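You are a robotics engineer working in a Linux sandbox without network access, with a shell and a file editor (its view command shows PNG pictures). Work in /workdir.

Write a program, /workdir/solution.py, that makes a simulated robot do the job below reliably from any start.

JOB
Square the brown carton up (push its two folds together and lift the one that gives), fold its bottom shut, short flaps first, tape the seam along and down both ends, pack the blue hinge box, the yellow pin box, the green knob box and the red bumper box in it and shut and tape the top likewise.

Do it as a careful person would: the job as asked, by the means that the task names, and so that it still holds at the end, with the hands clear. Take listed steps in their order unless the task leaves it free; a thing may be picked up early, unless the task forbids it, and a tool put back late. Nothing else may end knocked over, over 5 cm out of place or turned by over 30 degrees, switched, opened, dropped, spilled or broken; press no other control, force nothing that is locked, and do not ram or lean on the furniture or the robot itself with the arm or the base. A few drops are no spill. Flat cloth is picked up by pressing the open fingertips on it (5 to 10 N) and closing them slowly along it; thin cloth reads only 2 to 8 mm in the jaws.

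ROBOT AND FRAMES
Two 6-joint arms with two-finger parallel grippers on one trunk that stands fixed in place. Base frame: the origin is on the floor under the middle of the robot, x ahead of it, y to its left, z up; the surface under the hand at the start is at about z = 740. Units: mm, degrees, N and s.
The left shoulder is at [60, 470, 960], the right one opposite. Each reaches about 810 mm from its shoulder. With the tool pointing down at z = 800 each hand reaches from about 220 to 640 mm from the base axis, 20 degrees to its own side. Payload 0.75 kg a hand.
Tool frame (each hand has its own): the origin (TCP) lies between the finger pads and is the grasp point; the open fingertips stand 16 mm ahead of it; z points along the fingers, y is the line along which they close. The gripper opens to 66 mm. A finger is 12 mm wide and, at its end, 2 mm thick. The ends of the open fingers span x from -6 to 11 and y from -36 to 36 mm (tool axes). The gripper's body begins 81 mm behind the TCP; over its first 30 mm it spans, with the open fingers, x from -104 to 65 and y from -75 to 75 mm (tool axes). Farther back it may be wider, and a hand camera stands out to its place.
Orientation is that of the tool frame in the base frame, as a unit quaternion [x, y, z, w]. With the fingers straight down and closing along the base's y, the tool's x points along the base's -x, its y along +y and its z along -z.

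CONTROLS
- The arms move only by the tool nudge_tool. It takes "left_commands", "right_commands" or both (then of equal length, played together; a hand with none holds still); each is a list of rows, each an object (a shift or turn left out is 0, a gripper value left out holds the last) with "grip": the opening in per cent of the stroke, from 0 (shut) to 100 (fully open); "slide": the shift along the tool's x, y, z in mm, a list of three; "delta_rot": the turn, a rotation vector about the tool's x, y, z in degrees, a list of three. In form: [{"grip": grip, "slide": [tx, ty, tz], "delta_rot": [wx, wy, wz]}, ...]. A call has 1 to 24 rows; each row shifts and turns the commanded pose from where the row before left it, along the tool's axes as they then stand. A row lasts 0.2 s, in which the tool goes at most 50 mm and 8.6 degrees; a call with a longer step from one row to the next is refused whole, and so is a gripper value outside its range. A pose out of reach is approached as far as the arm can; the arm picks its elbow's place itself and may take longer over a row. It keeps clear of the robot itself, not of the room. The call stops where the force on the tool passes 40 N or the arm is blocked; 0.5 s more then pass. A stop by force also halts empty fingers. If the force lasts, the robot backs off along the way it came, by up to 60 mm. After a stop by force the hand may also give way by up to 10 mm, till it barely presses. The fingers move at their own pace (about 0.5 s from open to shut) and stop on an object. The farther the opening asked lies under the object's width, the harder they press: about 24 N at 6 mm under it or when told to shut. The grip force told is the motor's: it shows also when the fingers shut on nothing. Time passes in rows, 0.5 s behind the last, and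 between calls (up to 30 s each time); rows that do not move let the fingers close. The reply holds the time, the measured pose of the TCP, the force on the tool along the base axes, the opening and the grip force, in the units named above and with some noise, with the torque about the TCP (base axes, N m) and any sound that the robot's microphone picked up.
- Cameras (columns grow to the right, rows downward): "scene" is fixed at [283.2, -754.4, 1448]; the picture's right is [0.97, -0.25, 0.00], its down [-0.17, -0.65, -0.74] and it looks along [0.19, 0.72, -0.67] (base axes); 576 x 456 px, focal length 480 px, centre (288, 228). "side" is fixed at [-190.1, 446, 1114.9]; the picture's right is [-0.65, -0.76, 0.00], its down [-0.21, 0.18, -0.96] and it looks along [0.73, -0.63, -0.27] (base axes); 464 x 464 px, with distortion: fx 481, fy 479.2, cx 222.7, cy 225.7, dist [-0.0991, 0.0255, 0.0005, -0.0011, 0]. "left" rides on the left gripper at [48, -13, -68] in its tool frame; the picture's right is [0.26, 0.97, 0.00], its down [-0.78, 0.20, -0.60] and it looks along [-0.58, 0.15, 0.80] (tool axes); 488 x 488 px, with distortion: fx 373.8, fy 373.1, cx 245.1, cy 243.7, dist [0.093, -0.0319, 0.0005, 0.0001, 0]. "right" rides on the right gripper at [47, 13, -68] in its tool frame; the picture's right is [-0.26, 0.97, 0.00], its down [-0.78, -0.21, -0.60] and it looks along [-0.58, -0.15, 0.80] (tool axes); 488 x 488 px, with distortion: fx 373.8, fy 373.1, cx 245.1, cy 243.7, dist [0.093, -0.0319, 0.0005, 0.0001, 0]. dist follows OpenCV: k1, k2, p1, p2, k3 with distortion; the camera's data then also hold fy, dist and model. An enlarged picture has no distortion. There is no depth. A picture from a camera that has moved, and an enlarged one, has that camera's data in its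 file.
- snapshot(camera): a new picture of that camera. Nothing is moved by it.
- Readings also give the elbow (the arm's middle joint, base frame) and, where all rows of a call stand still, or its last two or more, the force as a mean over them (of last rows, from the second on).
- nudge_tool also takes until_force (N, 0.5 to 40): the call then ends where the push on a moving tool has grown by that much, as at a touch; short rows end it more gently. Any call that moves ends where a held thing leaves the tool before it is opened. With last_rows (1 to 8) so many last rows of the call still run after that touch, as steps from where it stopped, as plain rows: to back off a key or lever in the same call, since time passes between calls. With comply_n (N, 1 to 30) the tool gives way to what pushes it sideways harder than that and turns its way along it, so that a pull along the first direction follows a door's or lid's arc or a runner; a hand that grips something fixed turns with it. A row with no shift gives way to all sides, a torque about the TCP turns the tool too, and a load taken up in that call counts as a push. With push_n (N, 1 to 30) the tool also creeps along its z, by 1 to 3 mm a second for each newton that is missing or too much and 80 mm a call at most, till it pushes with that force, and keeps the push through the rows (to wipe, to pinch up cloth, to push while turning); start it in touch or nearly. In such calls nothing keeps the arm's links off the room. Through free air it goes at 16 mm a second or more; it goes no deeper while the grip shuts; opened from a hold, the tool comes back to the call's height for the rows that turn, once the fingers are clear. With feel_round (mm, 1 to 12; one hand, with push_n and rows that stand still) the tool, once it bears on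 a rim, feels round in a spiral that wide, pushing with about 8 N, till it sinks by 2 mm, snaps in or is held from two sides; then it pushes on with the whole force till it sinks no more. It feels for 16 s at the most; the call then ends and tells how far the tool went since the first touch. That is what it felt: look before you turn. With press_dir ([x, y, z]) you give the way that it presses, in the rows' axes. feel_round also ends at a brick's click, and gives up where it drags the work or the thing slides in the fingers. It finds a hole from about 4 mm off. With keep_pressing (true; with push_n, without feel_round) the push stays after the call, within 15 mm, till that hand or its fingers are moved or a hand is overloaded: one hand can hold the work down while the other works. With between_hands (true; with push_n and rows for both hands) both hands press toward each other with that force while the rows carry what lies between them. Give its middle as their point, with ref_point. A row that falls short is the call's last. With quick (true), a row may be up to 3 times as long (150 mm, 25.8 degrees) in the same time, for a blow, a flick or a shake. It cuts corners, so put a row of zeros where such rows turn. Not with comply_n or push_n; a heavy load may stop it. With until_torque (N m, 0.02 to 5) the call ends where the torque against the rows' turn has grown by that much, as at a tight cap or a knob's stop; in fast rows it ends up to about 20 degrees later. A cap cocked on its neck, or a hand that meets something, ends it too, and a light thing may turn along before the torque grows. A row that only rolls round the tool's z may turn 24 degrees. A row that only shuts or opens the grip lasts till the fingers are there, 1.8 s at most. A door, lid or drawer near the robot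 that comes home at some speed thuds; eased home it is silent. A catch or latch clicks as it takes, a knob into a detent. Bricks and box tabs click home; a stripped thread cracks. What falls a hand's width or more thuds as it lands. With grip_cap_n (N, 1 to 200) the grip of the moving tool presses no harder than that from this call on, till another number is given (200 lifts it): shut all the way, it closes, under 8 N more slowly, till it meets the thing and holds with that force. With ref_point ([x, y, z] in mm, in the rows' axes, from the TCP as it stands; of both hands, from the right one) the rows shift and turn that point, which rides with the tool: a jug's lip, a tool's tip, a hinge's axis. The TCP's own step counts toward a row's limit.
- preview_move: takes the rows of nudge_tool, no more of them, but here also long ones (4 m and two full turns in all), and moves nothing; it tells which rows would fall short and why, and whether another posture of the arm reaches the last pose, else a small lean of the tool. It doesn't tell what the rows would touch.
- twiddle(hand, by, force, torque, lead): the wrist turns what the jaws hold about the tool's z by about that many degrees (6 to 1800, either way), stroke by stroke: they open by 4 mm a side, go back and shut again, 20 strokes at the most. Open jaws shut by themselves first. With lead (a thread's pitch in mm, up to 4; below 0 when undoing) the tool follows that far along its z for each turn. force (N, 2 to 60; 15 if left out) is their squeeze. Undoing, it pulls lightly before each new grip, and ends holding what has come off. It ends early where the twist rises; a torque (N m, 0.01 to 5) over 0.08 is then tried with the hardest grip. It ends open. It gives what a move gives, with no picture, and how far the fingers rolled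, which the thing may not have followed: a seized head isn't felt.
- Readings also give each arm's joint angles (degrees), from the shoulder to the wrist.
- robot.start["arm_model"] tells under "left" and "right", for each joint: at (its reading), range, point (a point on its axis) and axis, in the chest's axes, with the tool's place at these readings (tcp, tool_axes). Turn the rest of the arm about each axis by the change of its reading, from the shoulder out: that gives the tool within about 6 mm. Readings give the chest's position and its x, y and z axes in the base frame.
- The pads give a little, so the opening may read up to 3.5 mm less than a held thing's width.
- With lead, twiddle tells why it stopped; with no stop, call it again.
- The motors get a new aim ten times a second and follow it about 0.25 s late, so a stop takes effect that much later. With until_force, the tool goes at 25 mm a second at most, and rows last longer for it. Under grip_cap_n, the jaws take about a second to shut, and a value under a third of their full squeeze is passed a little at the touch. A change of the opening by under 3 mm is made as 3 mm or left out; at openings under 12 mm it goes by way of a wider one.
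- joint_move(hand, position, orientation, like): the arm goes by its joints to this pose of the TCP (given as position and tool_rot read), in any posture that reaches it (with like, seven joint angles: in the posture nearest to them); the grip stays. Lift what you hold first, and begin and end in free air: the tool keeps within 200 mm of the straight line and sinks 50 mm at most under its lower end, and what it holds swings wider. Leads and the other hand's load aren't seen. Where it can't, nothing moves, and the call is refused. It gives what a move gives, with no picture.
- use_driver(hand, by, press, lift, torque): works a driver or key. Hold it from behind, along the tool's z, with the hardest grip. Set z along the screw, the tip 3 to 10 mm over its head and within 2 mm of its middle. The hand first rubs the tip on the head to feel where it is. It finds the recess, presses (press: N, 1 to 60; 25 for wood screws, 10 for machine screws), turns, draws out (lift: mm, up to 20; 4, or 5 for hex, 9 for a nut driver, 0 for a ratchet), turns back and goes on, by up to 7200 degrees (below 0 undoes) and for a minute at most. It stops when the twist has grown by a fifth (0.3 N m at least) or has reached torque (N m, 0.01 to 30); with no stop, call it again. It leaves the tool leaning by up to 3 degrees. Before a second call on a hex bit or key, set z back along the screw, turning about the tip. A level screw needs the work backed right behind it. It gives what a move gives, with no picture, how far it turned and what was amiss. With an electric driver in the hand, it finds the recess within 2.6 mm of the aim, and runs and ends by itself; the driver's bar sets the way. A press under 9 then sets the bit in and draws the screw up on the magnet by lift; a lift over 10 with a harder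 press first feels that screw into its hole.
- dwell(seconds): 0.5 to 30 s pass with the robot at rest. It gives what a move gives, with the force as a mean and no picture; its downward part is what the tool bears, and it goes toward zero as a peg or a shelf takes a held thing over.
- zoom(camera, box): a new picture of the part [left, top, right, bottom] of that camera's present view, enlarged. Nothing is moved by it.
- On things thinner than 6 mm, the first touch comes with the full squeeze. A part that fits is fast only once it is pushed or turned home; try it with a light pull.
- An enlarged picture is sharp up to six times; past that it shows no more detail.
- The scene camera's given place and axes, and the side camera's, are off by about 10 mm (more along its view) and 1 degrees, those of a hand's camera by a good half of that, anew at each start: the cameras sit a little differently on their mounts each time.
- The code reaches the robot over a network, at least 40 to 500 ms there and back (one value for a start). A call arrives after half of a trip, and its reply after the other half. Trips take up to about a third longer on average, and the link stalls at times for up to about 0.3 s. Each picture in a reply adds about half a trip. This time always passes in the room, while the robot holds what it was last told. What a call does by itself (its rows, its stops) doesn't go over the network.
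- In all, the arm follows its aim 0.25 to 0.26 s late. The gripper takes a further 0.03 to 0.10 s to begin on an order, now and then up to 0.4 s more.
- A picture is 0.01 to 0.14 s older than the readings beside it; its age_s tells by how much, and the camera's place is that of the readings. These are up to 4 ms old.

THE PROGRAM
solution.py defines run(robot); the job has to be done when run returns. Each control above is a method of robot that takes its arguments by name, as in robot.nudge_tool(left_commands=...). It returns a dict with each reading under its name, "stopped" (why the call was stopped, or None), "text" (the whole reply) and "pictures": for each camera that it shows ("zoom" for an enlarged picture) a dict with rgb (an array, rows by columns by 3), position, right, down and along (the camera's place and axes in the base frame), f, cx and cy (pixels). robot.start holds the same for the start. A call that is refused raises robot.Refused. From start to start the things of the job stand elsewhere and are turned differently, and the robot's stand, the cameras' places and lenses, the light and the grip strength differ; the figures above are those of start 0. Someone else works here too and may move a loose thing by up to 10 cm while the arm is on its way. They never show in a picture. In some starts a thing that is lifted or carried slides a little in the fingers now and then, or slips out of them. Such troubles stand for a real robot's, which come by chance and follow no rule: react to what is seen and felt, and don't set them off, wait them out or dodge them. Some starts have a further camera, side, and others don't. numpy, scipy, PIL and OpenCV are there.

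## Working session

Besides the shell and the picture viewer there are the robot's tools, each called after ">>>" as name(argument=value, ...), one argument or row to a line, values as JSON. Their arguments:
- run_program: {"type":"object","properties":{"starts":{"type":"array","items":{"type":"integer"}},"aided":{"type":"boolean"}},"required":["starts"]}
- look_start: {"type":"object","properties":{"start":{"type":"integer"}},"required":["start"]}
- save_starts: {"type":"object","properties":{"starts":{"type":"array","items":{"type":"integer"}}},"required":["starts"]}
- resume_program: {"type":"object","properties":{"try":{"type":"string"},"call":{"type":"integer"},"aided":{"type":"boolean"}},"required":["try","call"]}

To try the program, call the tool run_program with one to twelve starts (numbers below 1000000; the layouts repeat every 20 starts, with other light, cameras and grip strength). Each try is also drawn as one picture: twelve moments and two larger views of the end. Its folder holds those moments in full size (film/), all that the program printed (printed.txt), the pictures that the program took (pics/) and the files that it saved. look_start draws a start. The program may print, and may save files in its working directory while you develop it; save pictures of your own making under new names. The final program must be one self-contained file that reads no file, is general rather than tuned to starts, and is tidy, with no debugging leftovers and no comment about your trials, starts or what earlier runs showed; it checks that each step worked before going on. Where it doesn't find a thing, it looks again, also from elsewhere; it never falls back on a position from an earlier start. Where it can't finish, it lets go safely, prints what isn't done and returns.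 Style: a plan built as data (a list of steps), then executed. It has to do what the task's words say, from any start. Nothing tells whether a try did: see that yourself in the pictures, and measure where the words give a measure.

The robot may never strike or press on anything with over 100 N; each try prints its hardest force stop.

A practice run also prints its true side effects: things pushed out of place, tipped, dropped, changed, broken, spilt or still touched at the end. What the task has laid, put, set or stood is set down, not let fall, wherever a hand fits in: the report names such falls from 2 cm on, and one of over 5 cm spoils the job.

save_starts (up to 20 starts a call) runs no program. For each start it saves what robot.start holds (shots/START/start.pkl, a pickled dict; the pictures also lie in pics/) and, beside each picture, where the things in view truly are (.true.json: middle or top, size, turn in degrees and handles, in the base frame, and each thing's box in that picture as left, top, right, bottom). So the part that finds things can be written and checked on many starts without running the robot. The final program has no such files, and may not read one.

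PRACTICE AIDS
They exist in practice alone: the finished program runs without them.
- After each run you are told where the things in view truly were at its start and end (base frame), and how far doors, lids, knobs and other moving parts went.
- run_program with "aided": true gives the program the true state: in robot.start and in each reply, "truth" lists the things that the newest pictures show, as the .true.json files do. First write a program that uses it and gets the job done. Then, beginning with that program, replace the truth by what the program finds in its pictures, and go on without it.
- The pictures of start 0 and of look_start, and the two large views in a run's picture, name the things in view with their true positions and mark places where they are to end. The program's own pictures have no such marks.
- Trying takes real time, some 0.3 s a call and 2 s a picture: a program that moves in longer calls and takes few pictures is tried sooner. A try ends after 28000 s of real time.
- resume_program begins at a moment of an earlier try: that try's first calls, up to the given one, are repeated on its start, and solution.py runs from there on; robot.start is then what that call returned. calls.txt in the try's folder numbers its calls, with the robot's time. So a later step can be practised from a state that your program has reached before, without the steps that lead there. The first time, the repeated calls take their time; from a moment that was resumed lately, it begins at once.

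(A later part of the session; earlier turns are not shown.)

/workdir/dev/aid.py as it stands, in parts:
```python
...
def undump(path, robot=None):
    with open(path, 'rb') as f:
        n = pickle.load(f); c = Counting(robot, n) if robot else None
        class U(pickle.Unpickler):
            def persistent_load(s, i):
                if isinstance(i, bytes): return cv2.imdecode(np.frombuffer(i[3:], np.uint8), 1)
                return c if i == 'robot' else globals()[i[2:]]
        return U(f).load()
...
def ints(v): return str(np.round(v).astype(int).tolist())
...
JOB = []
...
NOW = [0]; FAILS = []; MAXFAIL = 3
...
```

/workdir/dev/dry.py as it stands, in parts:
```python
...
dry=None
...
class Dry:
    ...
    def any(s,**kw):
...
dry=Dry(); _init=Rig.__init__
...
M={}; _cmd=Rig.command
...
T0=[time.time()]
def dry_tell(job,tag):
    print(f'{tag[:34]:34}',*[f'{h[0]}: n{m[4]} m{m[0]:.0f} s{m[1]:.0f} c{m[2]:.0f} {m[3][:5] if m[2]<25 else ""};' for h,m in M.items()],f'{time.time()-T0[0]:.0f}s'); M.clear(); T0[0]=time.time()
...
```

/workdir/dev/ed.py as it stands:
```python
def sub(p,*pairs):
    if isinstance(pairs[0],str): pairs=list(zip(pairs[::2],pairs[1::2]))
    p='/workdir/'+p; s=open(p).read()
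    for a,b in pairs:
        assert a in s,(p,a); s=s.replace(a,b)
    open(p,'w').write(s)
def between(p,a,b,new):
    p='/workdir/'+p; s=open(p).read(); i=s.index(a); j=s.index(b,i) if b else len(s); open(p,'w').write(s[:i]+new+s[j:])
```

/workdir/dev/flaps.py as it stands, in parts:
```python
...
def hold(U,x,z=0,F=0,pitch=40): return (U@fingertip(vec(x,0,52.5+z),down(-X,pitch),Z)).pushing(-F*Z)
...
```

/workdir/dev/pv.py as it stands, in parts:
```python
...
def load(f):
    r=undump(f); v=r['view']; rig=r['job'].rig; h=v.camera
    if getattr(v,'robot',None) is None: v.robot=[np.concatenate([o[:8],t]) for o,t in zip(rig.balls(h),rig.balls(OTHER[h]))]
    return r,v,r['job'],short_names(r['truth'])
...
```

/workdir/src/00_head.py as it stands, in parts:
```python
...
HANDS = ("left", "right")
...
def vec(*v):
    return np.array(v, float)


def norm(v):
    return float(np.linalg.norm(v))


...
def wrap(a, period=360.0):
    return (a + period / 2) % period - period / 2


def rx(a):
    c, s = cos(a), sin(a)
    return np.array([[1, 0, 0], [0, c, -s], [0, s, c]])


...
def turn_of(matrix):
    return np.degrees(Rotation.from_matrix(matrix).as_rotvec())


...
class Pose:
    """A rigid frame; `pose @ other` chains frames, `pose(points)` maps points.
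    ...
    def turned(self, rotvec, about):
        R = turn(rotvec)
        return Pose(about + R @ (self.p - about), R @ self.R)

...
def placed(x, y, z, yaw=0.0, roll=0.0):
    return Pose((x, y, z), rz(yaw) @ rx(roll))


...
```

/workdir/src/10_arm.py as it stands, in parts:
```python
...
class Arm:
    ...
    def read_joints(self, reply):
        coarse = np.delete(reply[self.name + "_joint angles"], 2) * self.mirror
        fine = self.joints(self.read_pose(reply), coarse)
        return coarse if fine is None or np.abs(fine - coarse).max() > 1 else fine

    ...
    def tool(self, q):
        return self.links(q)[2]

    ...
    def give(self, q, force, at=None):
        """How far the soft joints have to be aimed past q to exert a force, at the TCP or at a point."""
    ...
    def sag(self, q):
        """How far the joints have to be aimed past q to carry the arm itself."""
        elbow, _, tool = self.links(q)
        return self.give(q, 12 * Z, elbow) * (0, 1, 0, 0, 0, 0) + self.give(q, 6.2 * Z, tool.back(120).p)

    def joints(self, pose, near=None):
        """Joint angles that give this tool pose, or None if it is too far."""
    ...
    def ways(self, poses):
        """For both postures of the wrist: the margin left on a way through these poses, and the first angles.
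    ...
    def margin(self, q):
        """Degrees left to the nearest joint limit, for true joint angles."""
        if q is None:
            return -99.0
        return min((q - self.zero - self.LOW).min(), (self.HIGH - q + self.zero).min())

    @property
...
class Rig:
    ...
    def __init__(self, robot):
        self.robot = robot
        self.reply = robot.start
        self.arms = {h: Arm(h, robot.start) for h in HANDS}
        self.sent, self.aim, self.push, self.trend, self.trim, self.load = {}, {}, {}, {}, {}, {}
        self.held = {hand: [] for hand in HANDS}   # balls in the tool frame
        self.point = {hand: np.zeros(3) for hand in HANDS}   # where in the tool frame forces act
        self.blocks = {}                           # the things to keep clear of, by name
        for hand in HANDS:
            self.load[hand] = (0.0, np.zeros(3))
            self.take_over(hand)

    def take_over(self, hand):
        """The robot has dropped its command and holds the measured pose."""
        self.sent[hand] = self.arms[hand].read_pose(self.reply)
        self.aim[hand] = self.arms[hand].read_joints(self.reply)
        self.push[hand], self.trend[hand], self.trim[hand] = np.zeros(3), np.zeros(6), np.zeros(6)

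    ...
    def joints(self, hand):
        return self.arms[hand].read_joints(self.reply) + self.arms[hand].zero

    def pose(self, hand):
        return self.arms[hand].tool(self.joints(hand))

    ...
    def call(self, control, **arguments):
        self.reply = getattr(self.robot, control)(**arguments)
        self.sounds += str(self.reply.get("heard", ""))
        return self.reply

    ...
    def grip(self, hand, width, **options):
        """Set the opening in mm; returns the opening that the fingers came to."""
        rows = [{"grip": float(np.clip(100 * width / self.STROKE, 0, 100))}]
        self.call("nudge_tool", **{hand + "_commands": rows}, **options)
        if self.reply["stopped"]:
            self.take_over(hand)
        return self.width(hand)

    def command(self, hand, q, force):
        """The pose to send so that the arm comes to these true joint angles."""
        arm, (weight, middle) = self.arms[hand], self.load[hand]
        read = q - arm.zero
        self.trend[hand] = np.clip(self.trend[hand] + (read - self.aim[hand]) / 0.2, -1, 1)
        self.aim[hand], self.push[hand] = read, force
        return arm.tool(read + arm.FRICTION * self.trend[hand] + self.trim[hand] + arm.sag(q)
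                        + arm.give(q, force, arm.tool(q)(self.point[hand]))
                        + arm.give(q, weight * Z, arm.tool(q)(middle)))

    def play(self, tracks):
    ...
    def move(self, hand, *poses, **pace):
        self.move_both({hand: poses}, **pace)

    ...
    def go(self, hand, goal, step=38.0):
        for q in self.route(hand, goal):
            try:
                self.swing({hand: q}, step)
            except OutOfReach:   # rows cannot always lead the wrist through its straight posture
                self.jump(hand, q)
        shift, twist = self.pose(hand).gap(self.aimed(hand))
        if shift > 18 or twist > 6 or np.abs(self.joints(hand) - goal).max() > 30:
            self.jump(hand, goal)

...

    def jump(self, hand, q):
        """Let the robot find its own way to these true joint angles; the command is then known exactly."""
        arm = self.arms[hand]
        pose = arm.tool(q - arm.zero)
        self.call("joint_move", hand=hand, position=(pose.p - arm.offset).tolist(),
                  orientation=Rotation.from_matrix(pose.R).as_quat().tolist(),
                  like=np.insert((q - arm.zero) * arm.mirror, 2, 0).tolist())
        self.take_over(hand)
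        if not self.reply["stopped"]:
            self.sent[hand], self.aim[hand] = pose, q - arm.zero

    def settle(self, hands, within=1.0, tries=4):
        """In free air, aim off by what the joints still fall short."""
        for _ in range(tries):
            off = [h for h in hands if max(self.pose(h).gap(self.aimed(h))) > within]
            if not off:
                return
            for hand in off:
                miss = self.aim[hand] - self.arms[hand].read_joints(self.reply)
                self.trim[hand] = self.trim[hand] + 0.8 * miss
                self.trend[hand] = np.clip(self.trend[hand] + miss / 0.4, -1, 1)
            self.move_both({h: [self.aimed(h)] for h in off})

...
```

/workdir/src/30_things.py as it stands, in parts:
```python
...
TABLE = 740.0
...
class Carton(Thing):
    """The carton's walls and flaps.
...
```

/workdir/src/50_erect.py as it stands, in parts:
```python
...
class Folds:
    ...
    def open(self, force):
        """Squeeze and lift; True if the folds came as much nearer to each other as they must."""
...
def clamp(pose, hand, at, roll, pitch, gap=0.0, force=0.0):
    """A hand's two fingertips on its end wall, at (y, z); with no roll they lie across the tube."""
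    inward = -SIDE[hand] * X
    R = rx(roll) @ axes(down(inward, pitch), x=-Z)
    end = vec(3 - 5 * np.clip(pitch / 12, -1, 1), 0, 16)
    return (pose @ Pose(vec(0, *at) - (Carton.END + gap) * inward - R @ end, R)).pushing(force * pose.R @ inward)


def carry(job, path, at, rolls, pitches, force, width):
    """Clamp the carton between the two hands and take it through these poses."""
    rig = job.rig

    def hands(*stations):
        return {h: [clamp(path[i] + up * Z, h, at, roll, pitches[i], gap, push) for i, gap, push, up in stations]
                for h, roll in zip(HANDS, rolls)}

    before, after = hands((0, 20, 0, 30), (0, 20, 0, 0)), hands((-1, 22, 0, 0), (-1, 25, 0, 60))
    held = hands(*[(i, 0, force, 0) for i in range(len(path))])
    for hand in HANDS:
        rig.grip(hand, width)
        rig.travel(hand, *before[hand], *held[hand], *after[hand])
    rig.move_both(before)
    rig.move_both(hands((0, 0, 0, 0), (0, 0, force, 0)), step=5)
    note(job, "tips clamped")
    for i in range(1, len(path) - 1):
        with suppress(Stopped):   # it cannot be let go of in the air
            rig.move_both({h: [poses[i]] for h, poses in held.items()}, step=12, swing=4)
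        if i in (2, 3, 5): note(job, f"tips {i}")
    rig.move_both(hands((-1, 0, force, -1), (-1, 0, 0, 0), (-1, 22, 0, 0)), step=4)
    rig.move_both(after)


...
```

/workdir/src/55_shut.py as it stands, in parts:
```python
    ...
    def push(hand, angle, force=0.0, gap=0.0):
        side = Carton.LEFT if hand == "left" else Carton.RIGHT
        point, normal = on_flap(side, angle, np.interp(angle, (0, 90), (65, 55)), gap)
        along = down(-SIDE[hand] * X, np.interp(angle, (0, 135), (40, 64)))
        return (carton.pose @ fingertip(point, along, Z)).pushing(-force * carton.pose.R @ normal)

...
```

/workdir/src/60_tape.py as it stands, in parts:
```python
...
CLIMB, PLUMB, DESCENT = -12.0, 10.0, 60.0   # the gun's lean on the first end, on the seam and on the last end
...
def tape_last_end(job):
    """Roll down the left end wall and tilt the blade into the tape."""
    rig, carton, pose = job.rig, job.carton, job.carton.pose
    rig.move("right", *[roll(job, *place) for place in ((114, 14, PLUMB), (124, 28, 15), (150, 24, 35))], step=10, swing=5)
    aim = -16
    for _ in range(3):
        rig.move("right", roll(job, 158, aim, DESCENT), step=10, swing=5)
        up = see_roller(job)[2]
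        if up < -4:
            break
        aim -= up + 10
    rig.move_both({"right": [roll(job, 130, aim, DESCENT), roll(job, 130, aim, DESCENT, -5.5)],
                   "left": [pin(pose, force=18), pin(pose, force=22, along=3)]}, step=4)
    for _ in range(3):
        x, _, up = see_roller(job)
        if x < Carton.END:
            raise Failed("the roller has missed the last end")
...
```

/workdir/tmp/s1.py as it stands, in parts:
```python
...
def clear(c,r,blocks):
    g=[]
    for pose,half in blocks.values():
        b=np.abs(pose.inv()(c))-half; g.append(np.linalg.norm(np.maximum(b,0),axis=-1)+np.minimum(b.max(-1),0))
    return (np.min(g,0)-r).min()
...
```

```bash
cd /workdir && cat > tmp/q.py <<'E'
exec(open('/workdir/dev/pv.py').read())
import glob,sys
for r in ['092_start9','089_start3','092_start4']:
  print(r)
  out=[]
  for f in glob.glob(f'runs/{r}/*.ck')+glob.glob(f'runs/{r}/see_*hold.pk'):
    d=undump(f); job=d['job'] if isinstance(d,dict) else d[0]; rig=job.rig; arm=rig.arms['right']
    n=pickle.load(open(f,'rb'))
    if n<560 or n>760: continue
    q=arm.read_joints(rig.reply); s=arm.joints(rig.sent['right'],rig.aim['right'])
    if s is None: continue
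    w,m=rig.load['right']; qt=q+arm.zero
    e=s-arm.sag(qt)-arm.give(qt,w*Z,arm.tool(qt)(m))-arm.give(qt,rig.push['right'],arm.tool(qt)(rig.point['right']))-arm.FRICTION*rig.trend['right']
    A=arm.tool(q); B=arm.tool(e)
    out.append((n,f'{n} {f.split("/")[-1][-10:]:10} dp{ints(A.p-B.p)} rot{turn_of(A.R@B.R.T)} dq{q-e} push{norm(rig.push["right"]):.0f} at{ints(A.p)}'))
  for n,s in sorted(out)[:(24 if r!='092_start4' else 12)]: print(s)
E
python3 tmp/q.py
```

```text
092_start9
572 23.ck      dp[-1, 1, 9] rot[ 1.4 -0.4  0.4] dq[-0.2 -1.1 -0.2  0.9  0.1 -0.8] push0 at[432, -247, 992]
577 24.ck      dp[-1, -3, 8] rot[ 1.4 -0.5  0.1] dq[-0.9 -0.9 -0.3  1.2  0.2 -0.9] push0 at[400, -334, 1112]
595 25.ck      dp[-2, -5, 10] rot[ 1.4 -0.7  0.1] dq[-0.9 -0.7 -0.4  1.4  0.9 -0.3] push0 at[471, -341, 1108]
596 26.ck      dp[-2, -5, 11] rot[ 1.5 -0.8  0. ] dq[-0.9 -0.7 -0.3  1.4  0.8 -0.3] push0 at[471, -341, 1109]
613 27.ck      dp[-1, 2, 7] rot[ 0.6 -0.   0.4] dq[ 0.1 -0.9 -0.1  0.7  0.6 -0.7] push2 at[371, -226, 838]
631 28.ck      dp[-1, -3, 9] rot[ 1.4 -0.5 -0.1] dq[-1.1 -0.8 -0.4  1.5  0.5 -0.8] push0 at[457, -324, 1113]
655 29.ck      dp[-2, -2, 7] rot[ 1.4 -0.4 -0.2] dq[-0.8 -0.8  0.3  1.2  0.8 -0.6] push0 at[450, -307, 1030]
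670 70_hold.pk dp[2, 1, 2] rot[ 1.  -0.9 -0.2] dq[-0.1  0.2 -0.1  1.1  1.1 -0.6] push0 at[454, -647, 773]
673 73_hold.pk dp[-2, 0, -3] rot[ 1.5  0.2 -0.3] dq[-0.8  0.2 -0.   2.4  0.2 -1.8] push0 at[458, -642, 938]
675 75_hold.pk dp[-3, -1, 6] rot[ 1.7 -0.4 -0.1] dq[-0.7 -0.8  0.6  2.5  0.9 -1.5] push0 at[567, -396, 979]
684 84_hold.pk dp[0, -3, 6] rot[ 2.   0.7 -1.4] dq[-0.8 -0.4  0.   1.4  0.9  1. ] push6 at[544, -365, 983]
690 90_hold.pk dp[-2, -3, 6] rot[ 1.4 -0.5  0.2] dq[-1.  -1.1  0.5  3.7  0.1 -3.3] push0 at[480, -291, 1069]
698 98_hold.pk dp[-2, -3, 5] rot[ 0.7 -0.5  0.1] dq[-0.8 -0.9  0.5  2.5  0.1 -2.5] push9 at[478, -292, 1048]
700 00_hold.pk dp[-4, -4, 3] rot[ 0.7 -0.   0.1] dq[-0.6 -1.3  0.9  2.5  0.  -2.4] push9 at[433, -240, 1048]
708 08_hold.pk dp[-4, -5, 1] rot[ 0.6  0.4 -0. ] dq[-0.4 -1.4  1.1  1.7 -0.1 -1.3] push9 at[381, -182, 1046]
710 10_hold.pk dp[-3, -5, -1] rot[ 0.   0.4 -0.4] dq[ 0.2 -0.9  0.9  0.1  0.4  0.5] push9 at[326, -118, 1044]
715 15_hold.pk dp[-1, 0, 15] rot[ 1.2 -0.8  0.3] dq[ 0.3 -1.6  0.2 -0.7  0.5 -0.1] push0 at[200, 32, 962]
717 17_hold.pk dp[-1, 0, 16] rot[ 1.3 -1.2  0.3] dq[ 0.3 -1.6  0.5 -1.2  0.6  0.2] push0 at[200, 32, 947]
719 19_hold.pk dp[-1, 0, 15] rot[ 0.6 -0.4  0.5] dq[ 0.2 -1.8  0.4 -0.4  0.2 -0.9] push6 at[217, 11, 945]
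721 21_hold.pk dp[-1, 0, 15] rot[-0.2 -1.   0.4] dq[ 0.2 -1.6  0.3 -0.6  0.8 -1.4] push6 at[217, 12, 907]
721 f721.ck    dp[-1, 0, 15] rot[-0.2 -1.   0.4] dq[ 0.2 -1.6  0.3 -0.6  0.8 -1.4] push6 at[217, 12, 907]
724 24_hold.pk dp[-2, -4, 6] rot[ 1.2 -0.4 -0. ] dq[-0.9 -0.6  0.3  1.6  0.7 -0.9] push0 at[566, -398, 1068]
089_start3
584 26.ck      dp[1, 3, 13] rot[ 1.8 -1.1 -0.1] dq[-0.1 -1.3 -0.7  0.8 -0.  -0.2] push0 at[370, -185, 998]
613 27.ck      dp[0, 3, 6] rot[ 1.3 -0.3  0.2] dq[-0.1 -0.6 -0.4  0.8 -0.1 -0.4] push0 at[426, -248, 982]
618 28.ck      dp[-3, -4, 5] rot[ 1.2 -0.7 -0.2] dq[-0.8 -1.4  0.6  0.8 -0.4 -0.5] push0 at[387, -341, 1104]
636 29.ck      dp[-3, -2, 6] rot[ 1.3 -0.7 -0.3] dq[-0.6 -1.1  1.1  1.  -0.2 -0.7] push0 at[460, -327, 1095]
649 30.ck      dp[2, 5, 6] rot[ 1.4 -0.8 -0.8] dq[ 0.1 -0.8 -0.2  0.7 -0.5  0.5] push3 at[360, -232, 834]
671 31.ck      dp[-1, 2, 5] rot[ 1.5 -0.5 -0.4] dq[-0.4 -0.7  0.2  1.3 -0.4  0.1] push0 at[451, -327, 1100]
695 32.ck      dp[-1, 1, 6] rot[ 1.5 -0.5 -0.3] dq[-0.4 -0.6  0.4  1.5  0.2 -0.7] push0 at[437, -303, 1016]
712 12_hold.pk dp[1, 3, 1] rot[ 1.2 -0.9 -0.6] dq[ 0.2  0.3  0.4  1.5  1.5 -0.4] push0 at[445, -577, 765]
715 15_hold.pk dp[0, 3, -4] rot[ 1.3 -0.1 -0.2] dq[-0.2  0.2  0.3  1.4 -0.7 -0.4] push0 at[457, -588, 933]
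718 18_hold.pk dp[-2, 1, 3] rot[ 1.5 -0.6 -0.3] dq[-0.4 -0.7  1.   2.9  0.  -2. ] push0 at[548, -389, 964]
719 34.ck      dp[-2, 1, 4] rot[ 1.6 -0.5 -0.1] dq[-0.4 -0.6  0.8  2.8  0.2 -1.9] push0 at[549, -389, 964]
724 24_hold.pk dp[1, -1, 3] rot[ 2.   0.4 -1.7] dq[-0.6 -0.2  0.6  2.1 -0.   0.3] push6 at[529, -356, 976]
728 35.ck      dp[-1, 1, 4] rot[ 1.3 -0.4 -0.1] dq[-0.2 -0.5  0.4  1.7 -0.7 -0.8] push0 at[470, -282, 1065]
730 30_hold.pk dp[-1, 1, 4] rot[ 1.3 -0.4 -0.1] dq[-0.2 -0.5  0.4  1.7 -0.7 -0.8] push0 at[470, -282, 1065]
736 36_hold.pk dp[0, 0, 4] rot[ 1.1 -0.8 -0. ] dq[-0.4 -0.6  0.5  1.9 -0.9 -1.5] push9 at[467, -279, 1047]
738 38_hold.pk dp[-2, -2, 3] rot[ 1.1 -0.3 -0.3] dq[-0.3 -0.8  0.7  0.9 -0.7 -0.2] push9 at[424, -231, 1048]
747 47_hold.pk dp[-1, -1, 1] rot[ 0.5 -0.  -0.5] dq[ 0.1 -0.4  0.2 -0.4 -0.   1.1] push9 at[375, -173, 1049]
749 49_hold.pk dp[-2, -2, 1] rot[ 0.2  0.3 -0.4] dq[ 0.2 -0.4  0.3  0.1  0.3  0.6] push9 at[320, -111, 1050]
751 36.ck      dp[-2, -1, 1] rot[ 0.2  0.2 -0.5] dq[ 0.2 -0.3  0.2 -0.   0.5  0.6] push9 at[320, -111, 1050]
754 54_hold.pk dp[0, 3, 12] rot[ 1.2 -0.6  0.3] dq[ 0.1 -0.8 -0.7 -0.8  0.2 -0.3] push0 at[187, 41, 971]
756 56_hold.pk dp[12, -4, 12] rot[-0.8 -1.  -1.6] dq[-1.4 -0.8 -0.5 -0.6  1.1 -2. ] push6 at[217, 14, 971]
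758 58_hold.pk dp[14, 1, 30] rot[-2.4 -4.4 -0.2] dq[-1.4 -1.6 -0.4 -3.6  2.5 -4.5] push6 at[219, 21, 919]
760 60_hold.pk dp[15, 4, 71] rot[-2.9 -4.7  0.1] dq[-1.4 -7.   0.8 -3.5  3.4 -9. ] push6 at[218, 23, 902]
092_start4
584 23.ck      dp[2, 1, -2] rot[ 0.  -0.1 -0.2] dq[-0.   0.4 -0.3 -0.  -0.1  0.2] push0 at[432, -253, 983]
589 24.ck      dp[-2, 3, 0] rot[ 0.1 -0.1 -0.1] dq[ 0.6 -0.1  0.2  0.1 -0.2  0.7] push0 at[394, -321, 1093]
607 25.ck      dp[-1, 0, -1] rot[ 0.3 -0.1  0.2] dq[-0.  -0.1  0.4  0.1 -0.1 -0.5] push0 at[466, -335, 1081]
608 26.ck      dp[-1, 0, -1] rot[ 0.2 -0.1  0.3] dq[ 0.  -0.1  0.4  0.  -0.  -0.5] push0 at[466, -335, 1081]
627 27.ck      dp[-2, -2, -5] rot[-0.7  0.3  0. ] dq[ 0.1  0.5  0.3 -0.4 -0.2  0.3] push2 at[364, -233, 838]
646 28.ck      dp[-1, 3, -2] rot[ 0.   0.1 -0.1] dq[ 0.6  0.   0.3 -0.  -0.5  0.4] push0 at[439, -326, 1085]
667 29.ck      dp[-1, 1, -2] rot[ 0.4 -0.2  0.2] dq[ 0.   0.1  0.5  0.5 -0.3 -0.8] push0 at[434, -305, 1005]
668 30.ck      dp[-1, 1, -2] rot[ 0.4 -0.2  0.2] dq[ 0.   0.1  0.5  0.5 -0.3 -0.8] push0 at[434, -305, 1005]
684 84_hold.pk dp[1, 0, -3] rot[-0.1 -0.1  0.1] dq[-0.   0.8 -0.3  0.3  0.6 -0.5] push0 at[438, -566, 774]
687 87_hold.pk dp[0, 2, -6] rot[0.2 0.2 0.2] dq[ 0.3  0.5  0.5 -0.  -0.7  0.4] push0 at[432, -566, 932]
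690 90_hold.pk dp[-1, 3, -3] rot[0.1 0.2 0.2] dq[ 0.3  0.2  0.4  0.5 -0.3 -0.5] push0 at[548, -391, 965]
691 31.ck      dp[-1, 3, -3] rot[0.1 0.1 0.2] dq[ 0.3  0.2  0.3  0.6 -0.3 -0.6] push0 at[548, -392, 965]
```

```bash
cd /workdir && cat > tmp/q.py <<'E'
exec(open('/workdir/dev/pv.py').read())
job=undump('runs/092_start7/16.ck')[0]; rig=job.rig
print(job.carton.pose.p, job.carton.pose.yaw, rig.arms['right'].zero, rig.arms['left'].zero)
def tip_path(start, goal):
    swung = [placed(*(start.p + share * (goal.p - start.p))[:2], TABLE + height,
                    start.yaw + min(1, 1.6 * share) * wrap(goal.yaw - start.yaw), roll)
             for share, height, roll in ((0.1, 156, 12), (0.35, 180, 35), (0.6, 184, 60), (0.8, 152, 80), (1, 112, 90))]
    return [start, *swung, goal @ Pose(R=rx(180))]
def trace(h, path, at, roll, pitches):
    st=[(0,20,0,30),(0,20,0,0)]+[(i,0,0,0) for i in range(len(path))]+[(-1,22,0,0),(-1,25,0,60)]
    poses=[clamp(path[i]+up*Z,h,at,roll,pitches[i],gap,p) for i,gap,p,up in st]
    arm=rig.arms[h]
    for room,q in arm.ways(poses):
        print(h,'room',round(room,1))
        if q is None: continue
        for p in poses:
            q=arm.joints(p,q)
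            if q is None: print('  none',p.p); break
            print('  ',q,round(arm.margin(q),1))
goal=placed(440, -230, TABLE + Carton.FLANK, 105, -90)
path=tip_path(job.carton.pose,goal)
trace('right',path,(46,14),-30,(18, 15, 5, 0, 6, 12, 12))
trace('left',path,(46,14),-40,(18, 15, 5, 0, 6, 12, 12))
E
python3 tmp/q.py
```

```text
[ 380.7 -192.9  876.1] 128.4425839968884 [ 0.4  0.4 -0.4  0.7 -2.3  2.4] [-0.3  0.5 -0.1  2.7 -0.3 -0.2]
right room 0.7
   [  -5.4   39.8   86.8   55.7  106.3 -167.8] 4.8
   [  -5.4   43.4   86.8   54.9  104.2 -170.8] 1.7
   [  -3.6   41.4   90.9   55.8  101.9 -171.9] 0.7
   [  -4.1   39.    89.9   56.5  105.6 -156.5] 16.1
   [  -6.6   37.4   91.2   64.5  111.3 -129.9] 12.4
   [  -9.5   35.4   96.2   72.4  108.7 -104.6] 14.9
   [ -8.7  43.2  85.2  68.5 109.2 -82.9] 14.5
   [ -7.8  53.5  72.   64.3 112.5 -71.9] 11.1
   [ -7.8  56.5  71.1  63.5 111.6 -73.9] 12.0
   [ -9.9  58.1  67.6  62.6 114.  -73. ] 9.6
   [-10.2  51.   68.8  64.9 116.8 -67.3] 6.8
right room -9.5
   [  -5.4   39.8   86.8 -124.3 -106.3   12.2] 1.1
   [  -5.4   43.4   86.8 -125.1 -104.2    9.2] 3.1
   [  -3.6   41.4   90.9 -124.2 -101.9    8.1] 5.4
   [  -4.1   39.    89.9 -123.5 -105.6   23.5] 1.8
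   [  -6.6   37.4   91.2 -115.5 -111.3   50.1] -3.9
   [  -9.5   35.4   96.2 -107.6 -108.7   75.4] -1.4
   [  -8.7   43.2   85.2 -111.5 -109.2   97.1] -1.8
   [  -7.8   53.5   72.  -115.7 -112.5  108.1] -5.2
   [  -7.8   56.5   71.1 -116.5 -111.6  106.1] -4.3
   [  -9.9   58.1   67.6 -117.4 -114.   107. ] -6.7
   [ -10.2   51.    68.8 -115.1 -116.8  112.7] -9.5
left room -97.4
   [-85.5  35.7  96.6 112.   48.6 -93.7] 34.8
   [-85.5  39.6  96.5 115.   50.1 -98.3] 30.8
   [-84.1  41.9  91.7 114.3  48.2 -95.8] 28.6
   [ -79.2   35.3   98.2  129.1   40.4 -115.8] 35.2
   [ -66.3   31.1  103.7  176.8   39.9 -172.7] 0.9
   [ -55.    34.7   97.6  207.2   45.6 -219.8] -44.6
   [ -50.2   40.7   89.6  223.5   44.  -251.9] -76.7
   [ -47.1   48.8   80.4  236.5   45.9 -271.3] -96.1
   [ -47.1   51.9   79.6  234.7   47.2 -268.7] -93.5
   [ -45.9   49.1   85.8  233.6   49.9 -265.7] -90.4
   [ -45.7   41.    87.8  238.3   46.6 -272.6] -97.4
left room 18.5
   [-85.5  35.7  96.6 -68.  -48.6  86.3] 34.8
   [-85.5  39.6  96.5 -65.  -50.1  81.7] 30.8
   [-84.1  41.9  91.7 -65.7 -48.2  84.2] 28.6
   [-79.2  35.3  98.2 -50.9 -40.4  64.2] 35.2
   [-66.3  31.1 103.7  -3.2 -39.9   7.3] 39.3
   [-55.   34.7  97.6  27.2 -45.6 -39.8] 35.7
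   [-50.2  40.7  89.6  43.5 -44.  -71.9] 29.8
   [-47.1  48.8  80.4  56.5 -45.9 -91.3] 21.6
   [-47.1  51.9  79.6  54.7 -47.2 -88.7] 18.5
   [-45.9  49.1  85.8  53.6 -49.9 -85.7] 21.3
   [-45.7  41.   87.8  58.3 -46.6 -92.6] 29.5
```

```bash
cd /workdir && cat dev/dry.py; cat dev/b.sh dev/final.sh; nproc
```

```text
"""kinematics-only run: python3 dev/dry.py START ['RESUME=..'] """
import sys,os
dry=None
exec(open('/workdir/dev/off.py').read())
n=int(sys.argv[1]); exec(' '.join(sys.argv[2:]))
import json
class Dry:
    Refused=ZeroDivisionError
    def __init__(s):
        s.start=pickle.load(open(f'/workdir/shots/{n}/start.pkl','rb')); s.rig=None
        s.start['truth']=[t for f in glob.glob(f'/workdir/shots/{n}/pics/*.true.json') for t in json.load(open(f))['things']]
    def snapshot(s,camera): return s.start
    def any(s,**kw):
        r=dict(s.rig.reply); r['stopped']=None; r['text']=''; r['heard']='rip snap'
        for h in HANDS:
            a=s.rig.arms[h]; q=s.rig.aim[h]
            if kw.get('hand')==h: q=np.delete(kw['like'],2)*a.mirror
            P=a.tool(q); r[h+'_position']=P.p; r[h+'_tool_rot']=Rotation.from_matrix(P.R).as_quat()
            r[h+'_joint angles']=np.insert(q*a.mirror,2,0)
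            for row in kw.get(h+'_commands',[]):
                if 'grip' in row:
                    w=row['grip']*0.66; was=r[h+'_gripper_width']
                    r[h+'_gripper_width']=w if w or not(was==50 or was in(63,66) and kw.get('grip_cap_n')==14) else 22 if was==50 else 46
                    if w==66 and was==36: r[h+"_gripper_width"]=55
        return r
    def __getattr__(s,n): return s.any
dry=Dry(); _init=Rig.__init__
def init(s,r): _init(s,r); dry.rig=s
Rig.__init__=init
match_views=lambda views:[]
M={}; _cmd=Rig.command
def _c(s,h,q,f):
    m=M.setdefault(h,[99,99,99,'',0]); m[0]=min(m[0],s.arms[h].margin(q)); m[1]=min(m[1],abs(q[4])); m[4]+=1
    c=s.clearance(h,q,but=('carton','table'))[0]
    if c<m[2]: m[2]=c; m[3]=max(s.blocks,key=lambda k:k not in('carton','table') and s.clearance(h,q,but=('carton','table',k))[0]-c+1e-6*(k=='stand'))
    return _cmd(s,h,q,f)
Rig.command=_c
T0=[time.time()]
def dry_tell(job,tag):
    print(f'{tag[:34]:34}',*[f'{h[0]}: n{m[4]} m{m[0]:.0f} s{m[1]:.0f} c{m[2]:.0f} {m[3][:5] if m[2]<25 else ""};' for h,m in M.items()],f'{time.time()-T0[0]:.0f}s'); M.clear(); T0[0]=time.time()
run(dry)
#!/bin/bash
# dev/b.sh "RESUME=..;LAST=..;TRUTH=.." [extra files]  -> solution.py (dev build)
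cd /workdir; S="$1"; shift
{ cat src/*.py dev/aid.py "$@"; echo "RESUME=None; LAST=99; PICTURES=True; TRUTH=('things','carton','gun','box','hold')"; echo "$S"; } > solution.py
python3 -m pyflakes solution.py 2>/dev/null | grep -v "redefinition\|imported but" | head; python3 -c "compile(open('solution.py').read(),'s','exec')"
#!/bin/bash
# dev/final.sh [out] -> the self-contained program
cd /workdir; OUT=${1:-solution.py}
cat src/*.py | grep -v '^\s*\(if .*: \)\?note(\|folds.job = job' > $OUT
python3 -m pyflakes $OUT; python3 -c "compile(open('$OUT').read(),'s','exec')"; wc -l $OUT
2
```

```bash
cd /workdir && cat > tmp/e.py <<'E'
exec(open('dev/ed.py').read())
sub('src/10_arm.py',
'''        """Degrees left to the nearest joint limit, for true joint angles."""
        if q is None:
            return -99.0
        return min((q - self.zero - self.LOW).min(), (self.HIGH - q + self.zero).min())
''','''        """Degrees left to the nearest limit of a joint's reading, or to its stop, for true joint angles."""
        if q is None:
            return -99.0
        return min((q - self.LOW - np.maximum(self.zero, -4)).min(), (self.HIGH + np.minimum(self.zero, 4) - q).min())
''',
'''        self.blocks = {}                           # the things to keep clear of, by name
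''','''        self.blocks = {}                           # the things to keep clear of, by name
        self.adrift = set()                        # the hands whose command is only guessed
''',
'''        """The robot has dropped its command and holds the measured pose."""
''','''        """Go on from the measured pose, since the robot has not followed all that was sent."""
        self.adrift.add(hand)
''',
'''        return arm.tool(read + arm.FRICTION * self.trend[hand] + self.trim[hand] + arm.sag(q)
                        + arm.give(q, force, arm.tool(q)(self.point[hand]))
                        + arm.give(q, weight * Z, arm.tool(q)(middle)))
''','''        past = (arm.FRICTION * self.trend[hand] + self.trim[hand] + arm.sag(q)
                + arm.give(q, force, arm.tool(q)(self.point[hand])) + arm.give(q, weight * Z, arm.tool(q)(middle)))
        return arm.tool(np.clip(read + past, arm.LOW + 0.5, arm.HIGH - 0.5))
''',
'''        if shift > 18 or twist > 6 or np.abs(self.joints(hand) - goal).max() > 30:
''','''        if hand in self.adrift or shift > 8 or twist > 2 or np.abs(self.joints(hand) - goal).max() > 30:
''')
between('src/10_arm.py','    def jump(self','    def settle(self','''    def jump(self, hand, q):
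        """Let the robot find its own way to these true joint angles; the command is then known exactly."""
        arm = self.arms[hand]
        self.aim[hand], self.trend[hand], self.trim[hand] = q - arm.zero, np.zeros(6), np.zeros(6)
        pose = self.command(hand, q, np.zeros(3))
        try:
            self.call("joint_move", hand=hand, position=(pose.p - arm.offset).tolist(),
                      orientation=Rotation.from_matrix(pose.R).as_quat().tolist(),
                      like=np.insert((q - arm.zero) * arm.mirror, 2, 0).tolist())
        finally:
            self.take_over(hand)
        if not self.reply["stopped"]:
            self.sent[hand], self.aim[hand] = pose, q - arm.zero
            self.adrift.discard(hand)

''')
between('src/50_erect.py','def carry(job','    for hand in HANDS:\n        rig.grip(hand, width)','''def carry(job, path, at, rolls, pitches, force, width):
    """Clamp the carton between the two hands and take it through these poses; a hand rolls on if its wrist needs it."""
    rig = job.rig
    stations = [(0, 20, 0, 30), (0, 20, 0, 0), *[(i, 0, force, 0) for i in range(len(path))], (-1, 22, 0, 0), (-1, 25, 0, 60)]

    def way(hand, roll, stations):
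        return [clamp(path[i] + up * Z, hand, at, roll, pitches[i], gap, push) for i, gap, push, up in stations]

    def hands(*stations):
        return {hand: way(hand, roll, stations) for hand, roll in zip(HANDS, rolls)}

    rolls = [max(roll + vec(0, 4, -4, 8, -8, 12, -12), key=lambda r: min(3.5, rig.arms[hand].room(way(hand, r, stations))))
             for hand, roll in zip(HANDS, rolls)]
    before, held, after = hands(*stations[:2]), hands(*stations[2:-2]), hands(*stations[-2:])
''')
sub('src/60_tape.py','''        rig.move("right", roll(job, 158, aim, DESCENT), step=10, swing=5)
''','''        rig.move("right", roll(job, 158, aim, DESCENT), step=10, swing=5)
        rig.settle(["right"], 10, tries=2)
''')
E
python3 tmp/e.py; cat dev/ed.py; sed -n '/^def carry/,/^def confirm/p' src/50_erect.py; cat dev/off.py | head -30
```

```text
def sub(p,*pairs):
    if isinstance(pairs[0],str): pairs=list(zip(pairs[::2],pairs[1::2]))
    p='/workdir/'+p; s=open(p).read()
    for a,b in pairs:
        assert a in s,(p,a); s=s.replace(a,b)
    open(p,'w').write(s)
def between(p,a,b,new):
    p='/workdir/'+p; s=open(p).read(); i=s.index(a); j=s.index(b,i) if b else len(s); open(p,'w').write(s[:i]+new+s[j:])
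def carry(job, path, at, rolls, pitches, force, width):
    """Clamp the carton between the two hands and take it through these poses; a hand rolls on if its wrist needs it."""
    rig = job.rig
    stations = [(0, 20, 0, 30), (0, 20, 0, 0), *[(i, 0, force, 0) for i in range(len(path))], (-1, 22, 0, 0), (-1, 25, 0, 60)]

    def way(hand, roll, stations):
        return [clamp(path[i] + up * Z, hand, at, roll, pitches[i], gap, push) for i, gap, push, up in stations]

    def hands(*stations):
        return {hand: way(hand, roll, stations) for hand, roll in zip(HANDS, rolls)}

    rolls = [max(roll + vec(0, 4, -4, 8, -8, 12, -12), key=lambda r: min(3.5, rig.arms[hand].room(way(hand, r, stations))))
             for hand, roll in zip(HANDS, rolls)]
    before, held, after = hands(*stations[:2]), hands(*stations[2:-2]), hands(*stations[-2:])
    for hand in HANDS:
        rig.grip(hand, width)
        rig.travel(hand, *before[hand], *held[hand], *after[hand])
    rig.move_both(before)
    rig.move_both(hands((0, 0, 0, 0), (0, 0, force, 0)), step=5)
    note(job, "tips clamped")
    for i in range(1, len(path) - 1):
        with suppress(Stopped):   # it cannot be let go of in the air
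            rig.move_both({h: [poses[i]] for h, poses in held.items()}, step=12, swing=4)
        if i in (2, 3, 5): note(job, f"tips {i}")
    rig.move_both(hands((-1, 0, force, -1), (-1, 0, 0, 0), (-1, 22, 0, 0)), step=4)
    rig.move_both(after)


def confirm(job, was):
import glob,sys,os
for f in sorted(glob.glob('/workdir/src/*.py'))+['/workdir/dev/aid.py']: exec(compile(open(f).read(),f,'exec'))
RESUME=None; LAST=99; PICTURES=True; TRUTH=('things','carton','gun','box','hold')
from PIL import Image
def ortho(v,z,x0,x1,y0,y1,res=1.0,grid=50,F=None):
    xs=np.arange(x1,x0,-res); ys=np.arange(y1,y0,-res)
    P=np.stack([*np.meshgrid(xs,ys,indexing='ij'),np.full((len(xs),len(ys)),z)],-1)
    u=v.pixels(P if F is None else F(P)).astype(np.float32); im=cv2.remap(v.rgb,u[...,0],u[...,1],cv2.INTER_CUBIC)
    if grid:
        for x in range(-(-x0//grid)*grid,x1,grid):
            r=int((x1-x)/res); im[min(r,len(xs)-1),::3]=(0,255,255); cv2.putText(im,str(x),(0,r),0,.35,(255,255,255))
        for y in range(-(-y0//grid)*grid,y1,grid):
            c=int((y1-y)/res); im[::3,min(c,len(ys)-1)]=(0,255,255); cv2.putText(im,str(y),(c,10),0,.35,(255,255,255))
    return im
def show(ims,cols=None,name='a',scale=1,labels=None):
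    ims=[cv2.resize(i,None,fx=scale,fy=scale,interpolation=cv2.INTER_AREA if scale<1 else cv2.INTER_CUBIC) for i in ims]
    for i,l in zip(ims,labels or []): cv2.putText(i,str(l),(2,12),0,.42,(255,255,0))
    cols=cols or len(ims); h=max(i.shape[0] for i in ims); w=max(i.shape[1] for i in ims)
    M=np.zeros((h*(-(-len(ims)//cols)),w*cols,3),np.uint8)
    for k,i in enumerate(ims): M[k//cols*h:k//cols*h+i.shape[0],k%cols*w:k%cols*w+i.shape[1]]=i
    Image.fromarray(M).save(f'/workdir/tmp/{name}.png')
```

```bash
cd /workdir && cat > tmp/e.py <<'E'
exec(open('dev/ed.py').read())
between('src/10_arm.py','    def jump(self','    def settle(self','''    def jump(self, hand, q):
        """Let the robot find its own way to these true joint angles; the command is then known exactly."""
        arm = self.arms[hand]
        aim = np.clip(q - arm.zero + arm.sag(q), arm.LOW + 0.5, arm.HIGH - 0.5)
        pose = arm.tool(aim)
        self.call("joint_move", hand=hand, position=(pose.p - arm.offset).tolist(),
                  orientation=Rotation.from_matrix(pose.R).as_quat().tolist(),
                  like=np.insert(aim * arm.mirror, 2, 0).tolist())
        self.take_over(hand)
        if not self.reply["stopped"]:
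            self.sent[hand], self.aim[hand] = pose, q - arm.zero
            self.adrift.discard(hand)

''')
sub('src/10_arm.py','''        if hand in self.adrift or shift > 8 or twist > 2 or np.abs(self.joints(hand) - goal).max() > 30:
            self.jump(hand, goal)
''','''        if shift > 18 or twist > 6 or np.abs(self.joints(hand) - goal).max() > 30:
            self.jump(hand, goal)
        elif hand in self.adrift or shift > 8 or twist > 2:
            with suppress(self.robot.Refused):
                self.jump(hand, goal)
''')
sub('dev/dry.py','''            if kw.get('hand')==h: q=np.delete(kw['like'],2)*a.mirror
''','''            if kw.get('hand')==h: q=np.delete(kw['like'],2)*a.mirror; q=q-a.sag(q+a.zero)
''','''match_views=lambda views:[]
''','''match_views=lambda views:[]
SEED=globals().get('SEED')
if SEED is not None:
    rnd=np.random.default_rng(SEED)
    def fit_joint_zeros(rig,views,pairs):
        for a in rig.arms.values(): a.zero=rnd.uniform(-1,1,6)*(1.5,.5,.4,4.3,2.4,7)
        print('zero',*[a.zero for a in rig.arms.values()])
    _rec=recognise
    def recognise(picture,thing,around=None,to_beat=0.):
        if around is None and thing.name=='carton' and thing.skew<15 and not to_beat and JOB[0].__dict__.get('step')!=NOW[0] and NOW[0] in (2,4,7,14,17,18,24,28):
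            JOB[0].step=NOW[0]; k=1 if NOW[0] in (2,17) else .6
            thing.pose=thing.pose.turned(Z*rnd.uniform(-5,5)*k,thing.pose.p)+np.r_[rnd.uniform(-13,13,2)*k,0]
        return _rec(picture,thing,around,to_beat)
    _tell=None
''','''def dry_tell(job,tag):
    print(''','''def dry_tell(job,tag):
    if SEED is None or any(m[0]<3 or m[2]<0 for m in M.values()): print(''','''f'{time.time()-T0[0]:.0f}s'); M.clear(); T0[0]=time.time()''','''f'{time.time()-T0[0]:.0f}s')
    M.clear(); T0[0]=time.time()''')
E
python3 tmp/e.py; time python3 dev/dry.py 7 SEED=1 2>&1 | tail -20
```

```text
zero [ 0.   0.5 -0.3  3.9 -0.9 -1.1] [ 1.  -0.1  0.  -4.1  1.2  0.5]
5 hold the bottom's short flaps fl r: n29 m3 s66 c99 ; l: n17 m30 s77 c99 ; 0s
6 fold the bottom's far flap       l: n36 m11 s24 c35 ; r: n16 m3 s69 c49 ; 0s
19 pack the blue hinge box         l: n68 m32 s37 c3 blue ; r: n84 m26 s33 c-8 blue ; 1s
20 pack the yellow pin box         l: n67 m30 s35 c3 yello; r: n74 m16 s56 c-6 yello; 1s
21 pack the green knob box         l: n77 m30 s37 c3 green; r: n73 m26 s54 c-8 green; 1s
22 pack the red bumper box         l: n83 m20 s21 c2 red b; r: n73 m17 s30 c-4 red b; 1s
Done: the carton is packed and taped at both ends.
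end 619 [436, -234, 747] yaw91 k-88 u[0, 90, 90, 0]
real	0m15.369s
user	0m15.338s
sys	0m0.204s
```

```bash
cd /workdir && for k in $(seq 0 39); do echo "$((k%20)) SEED=$((k+2))"; done | xargs -P2 -L1 sh -c 'python3 dev/dry.py $0 $1 2>&1 | grep -E "FAILED|Error|^[0-9]+ .* (m[01] |m-|c-[0-9][0-9])" | sort -u | sed "s/^/$0 $1: /" | cut -c1-150'
```

```text
(no output)
```

```bash
cd /workdir && python3 dev/dry.py 3 SEED=5 | tail -2 && dev/final.sh tmp/final_test.py && dev/b.sh "PICTURES=False"
```

```text
Done: the carton is packed and taped at both ends.
end 610 [431, -236, 747] yaw93 k-88 u[0, 0, 90, 0]
2244 tmp/final_test.py
python3.13: No module named pyflakes
```

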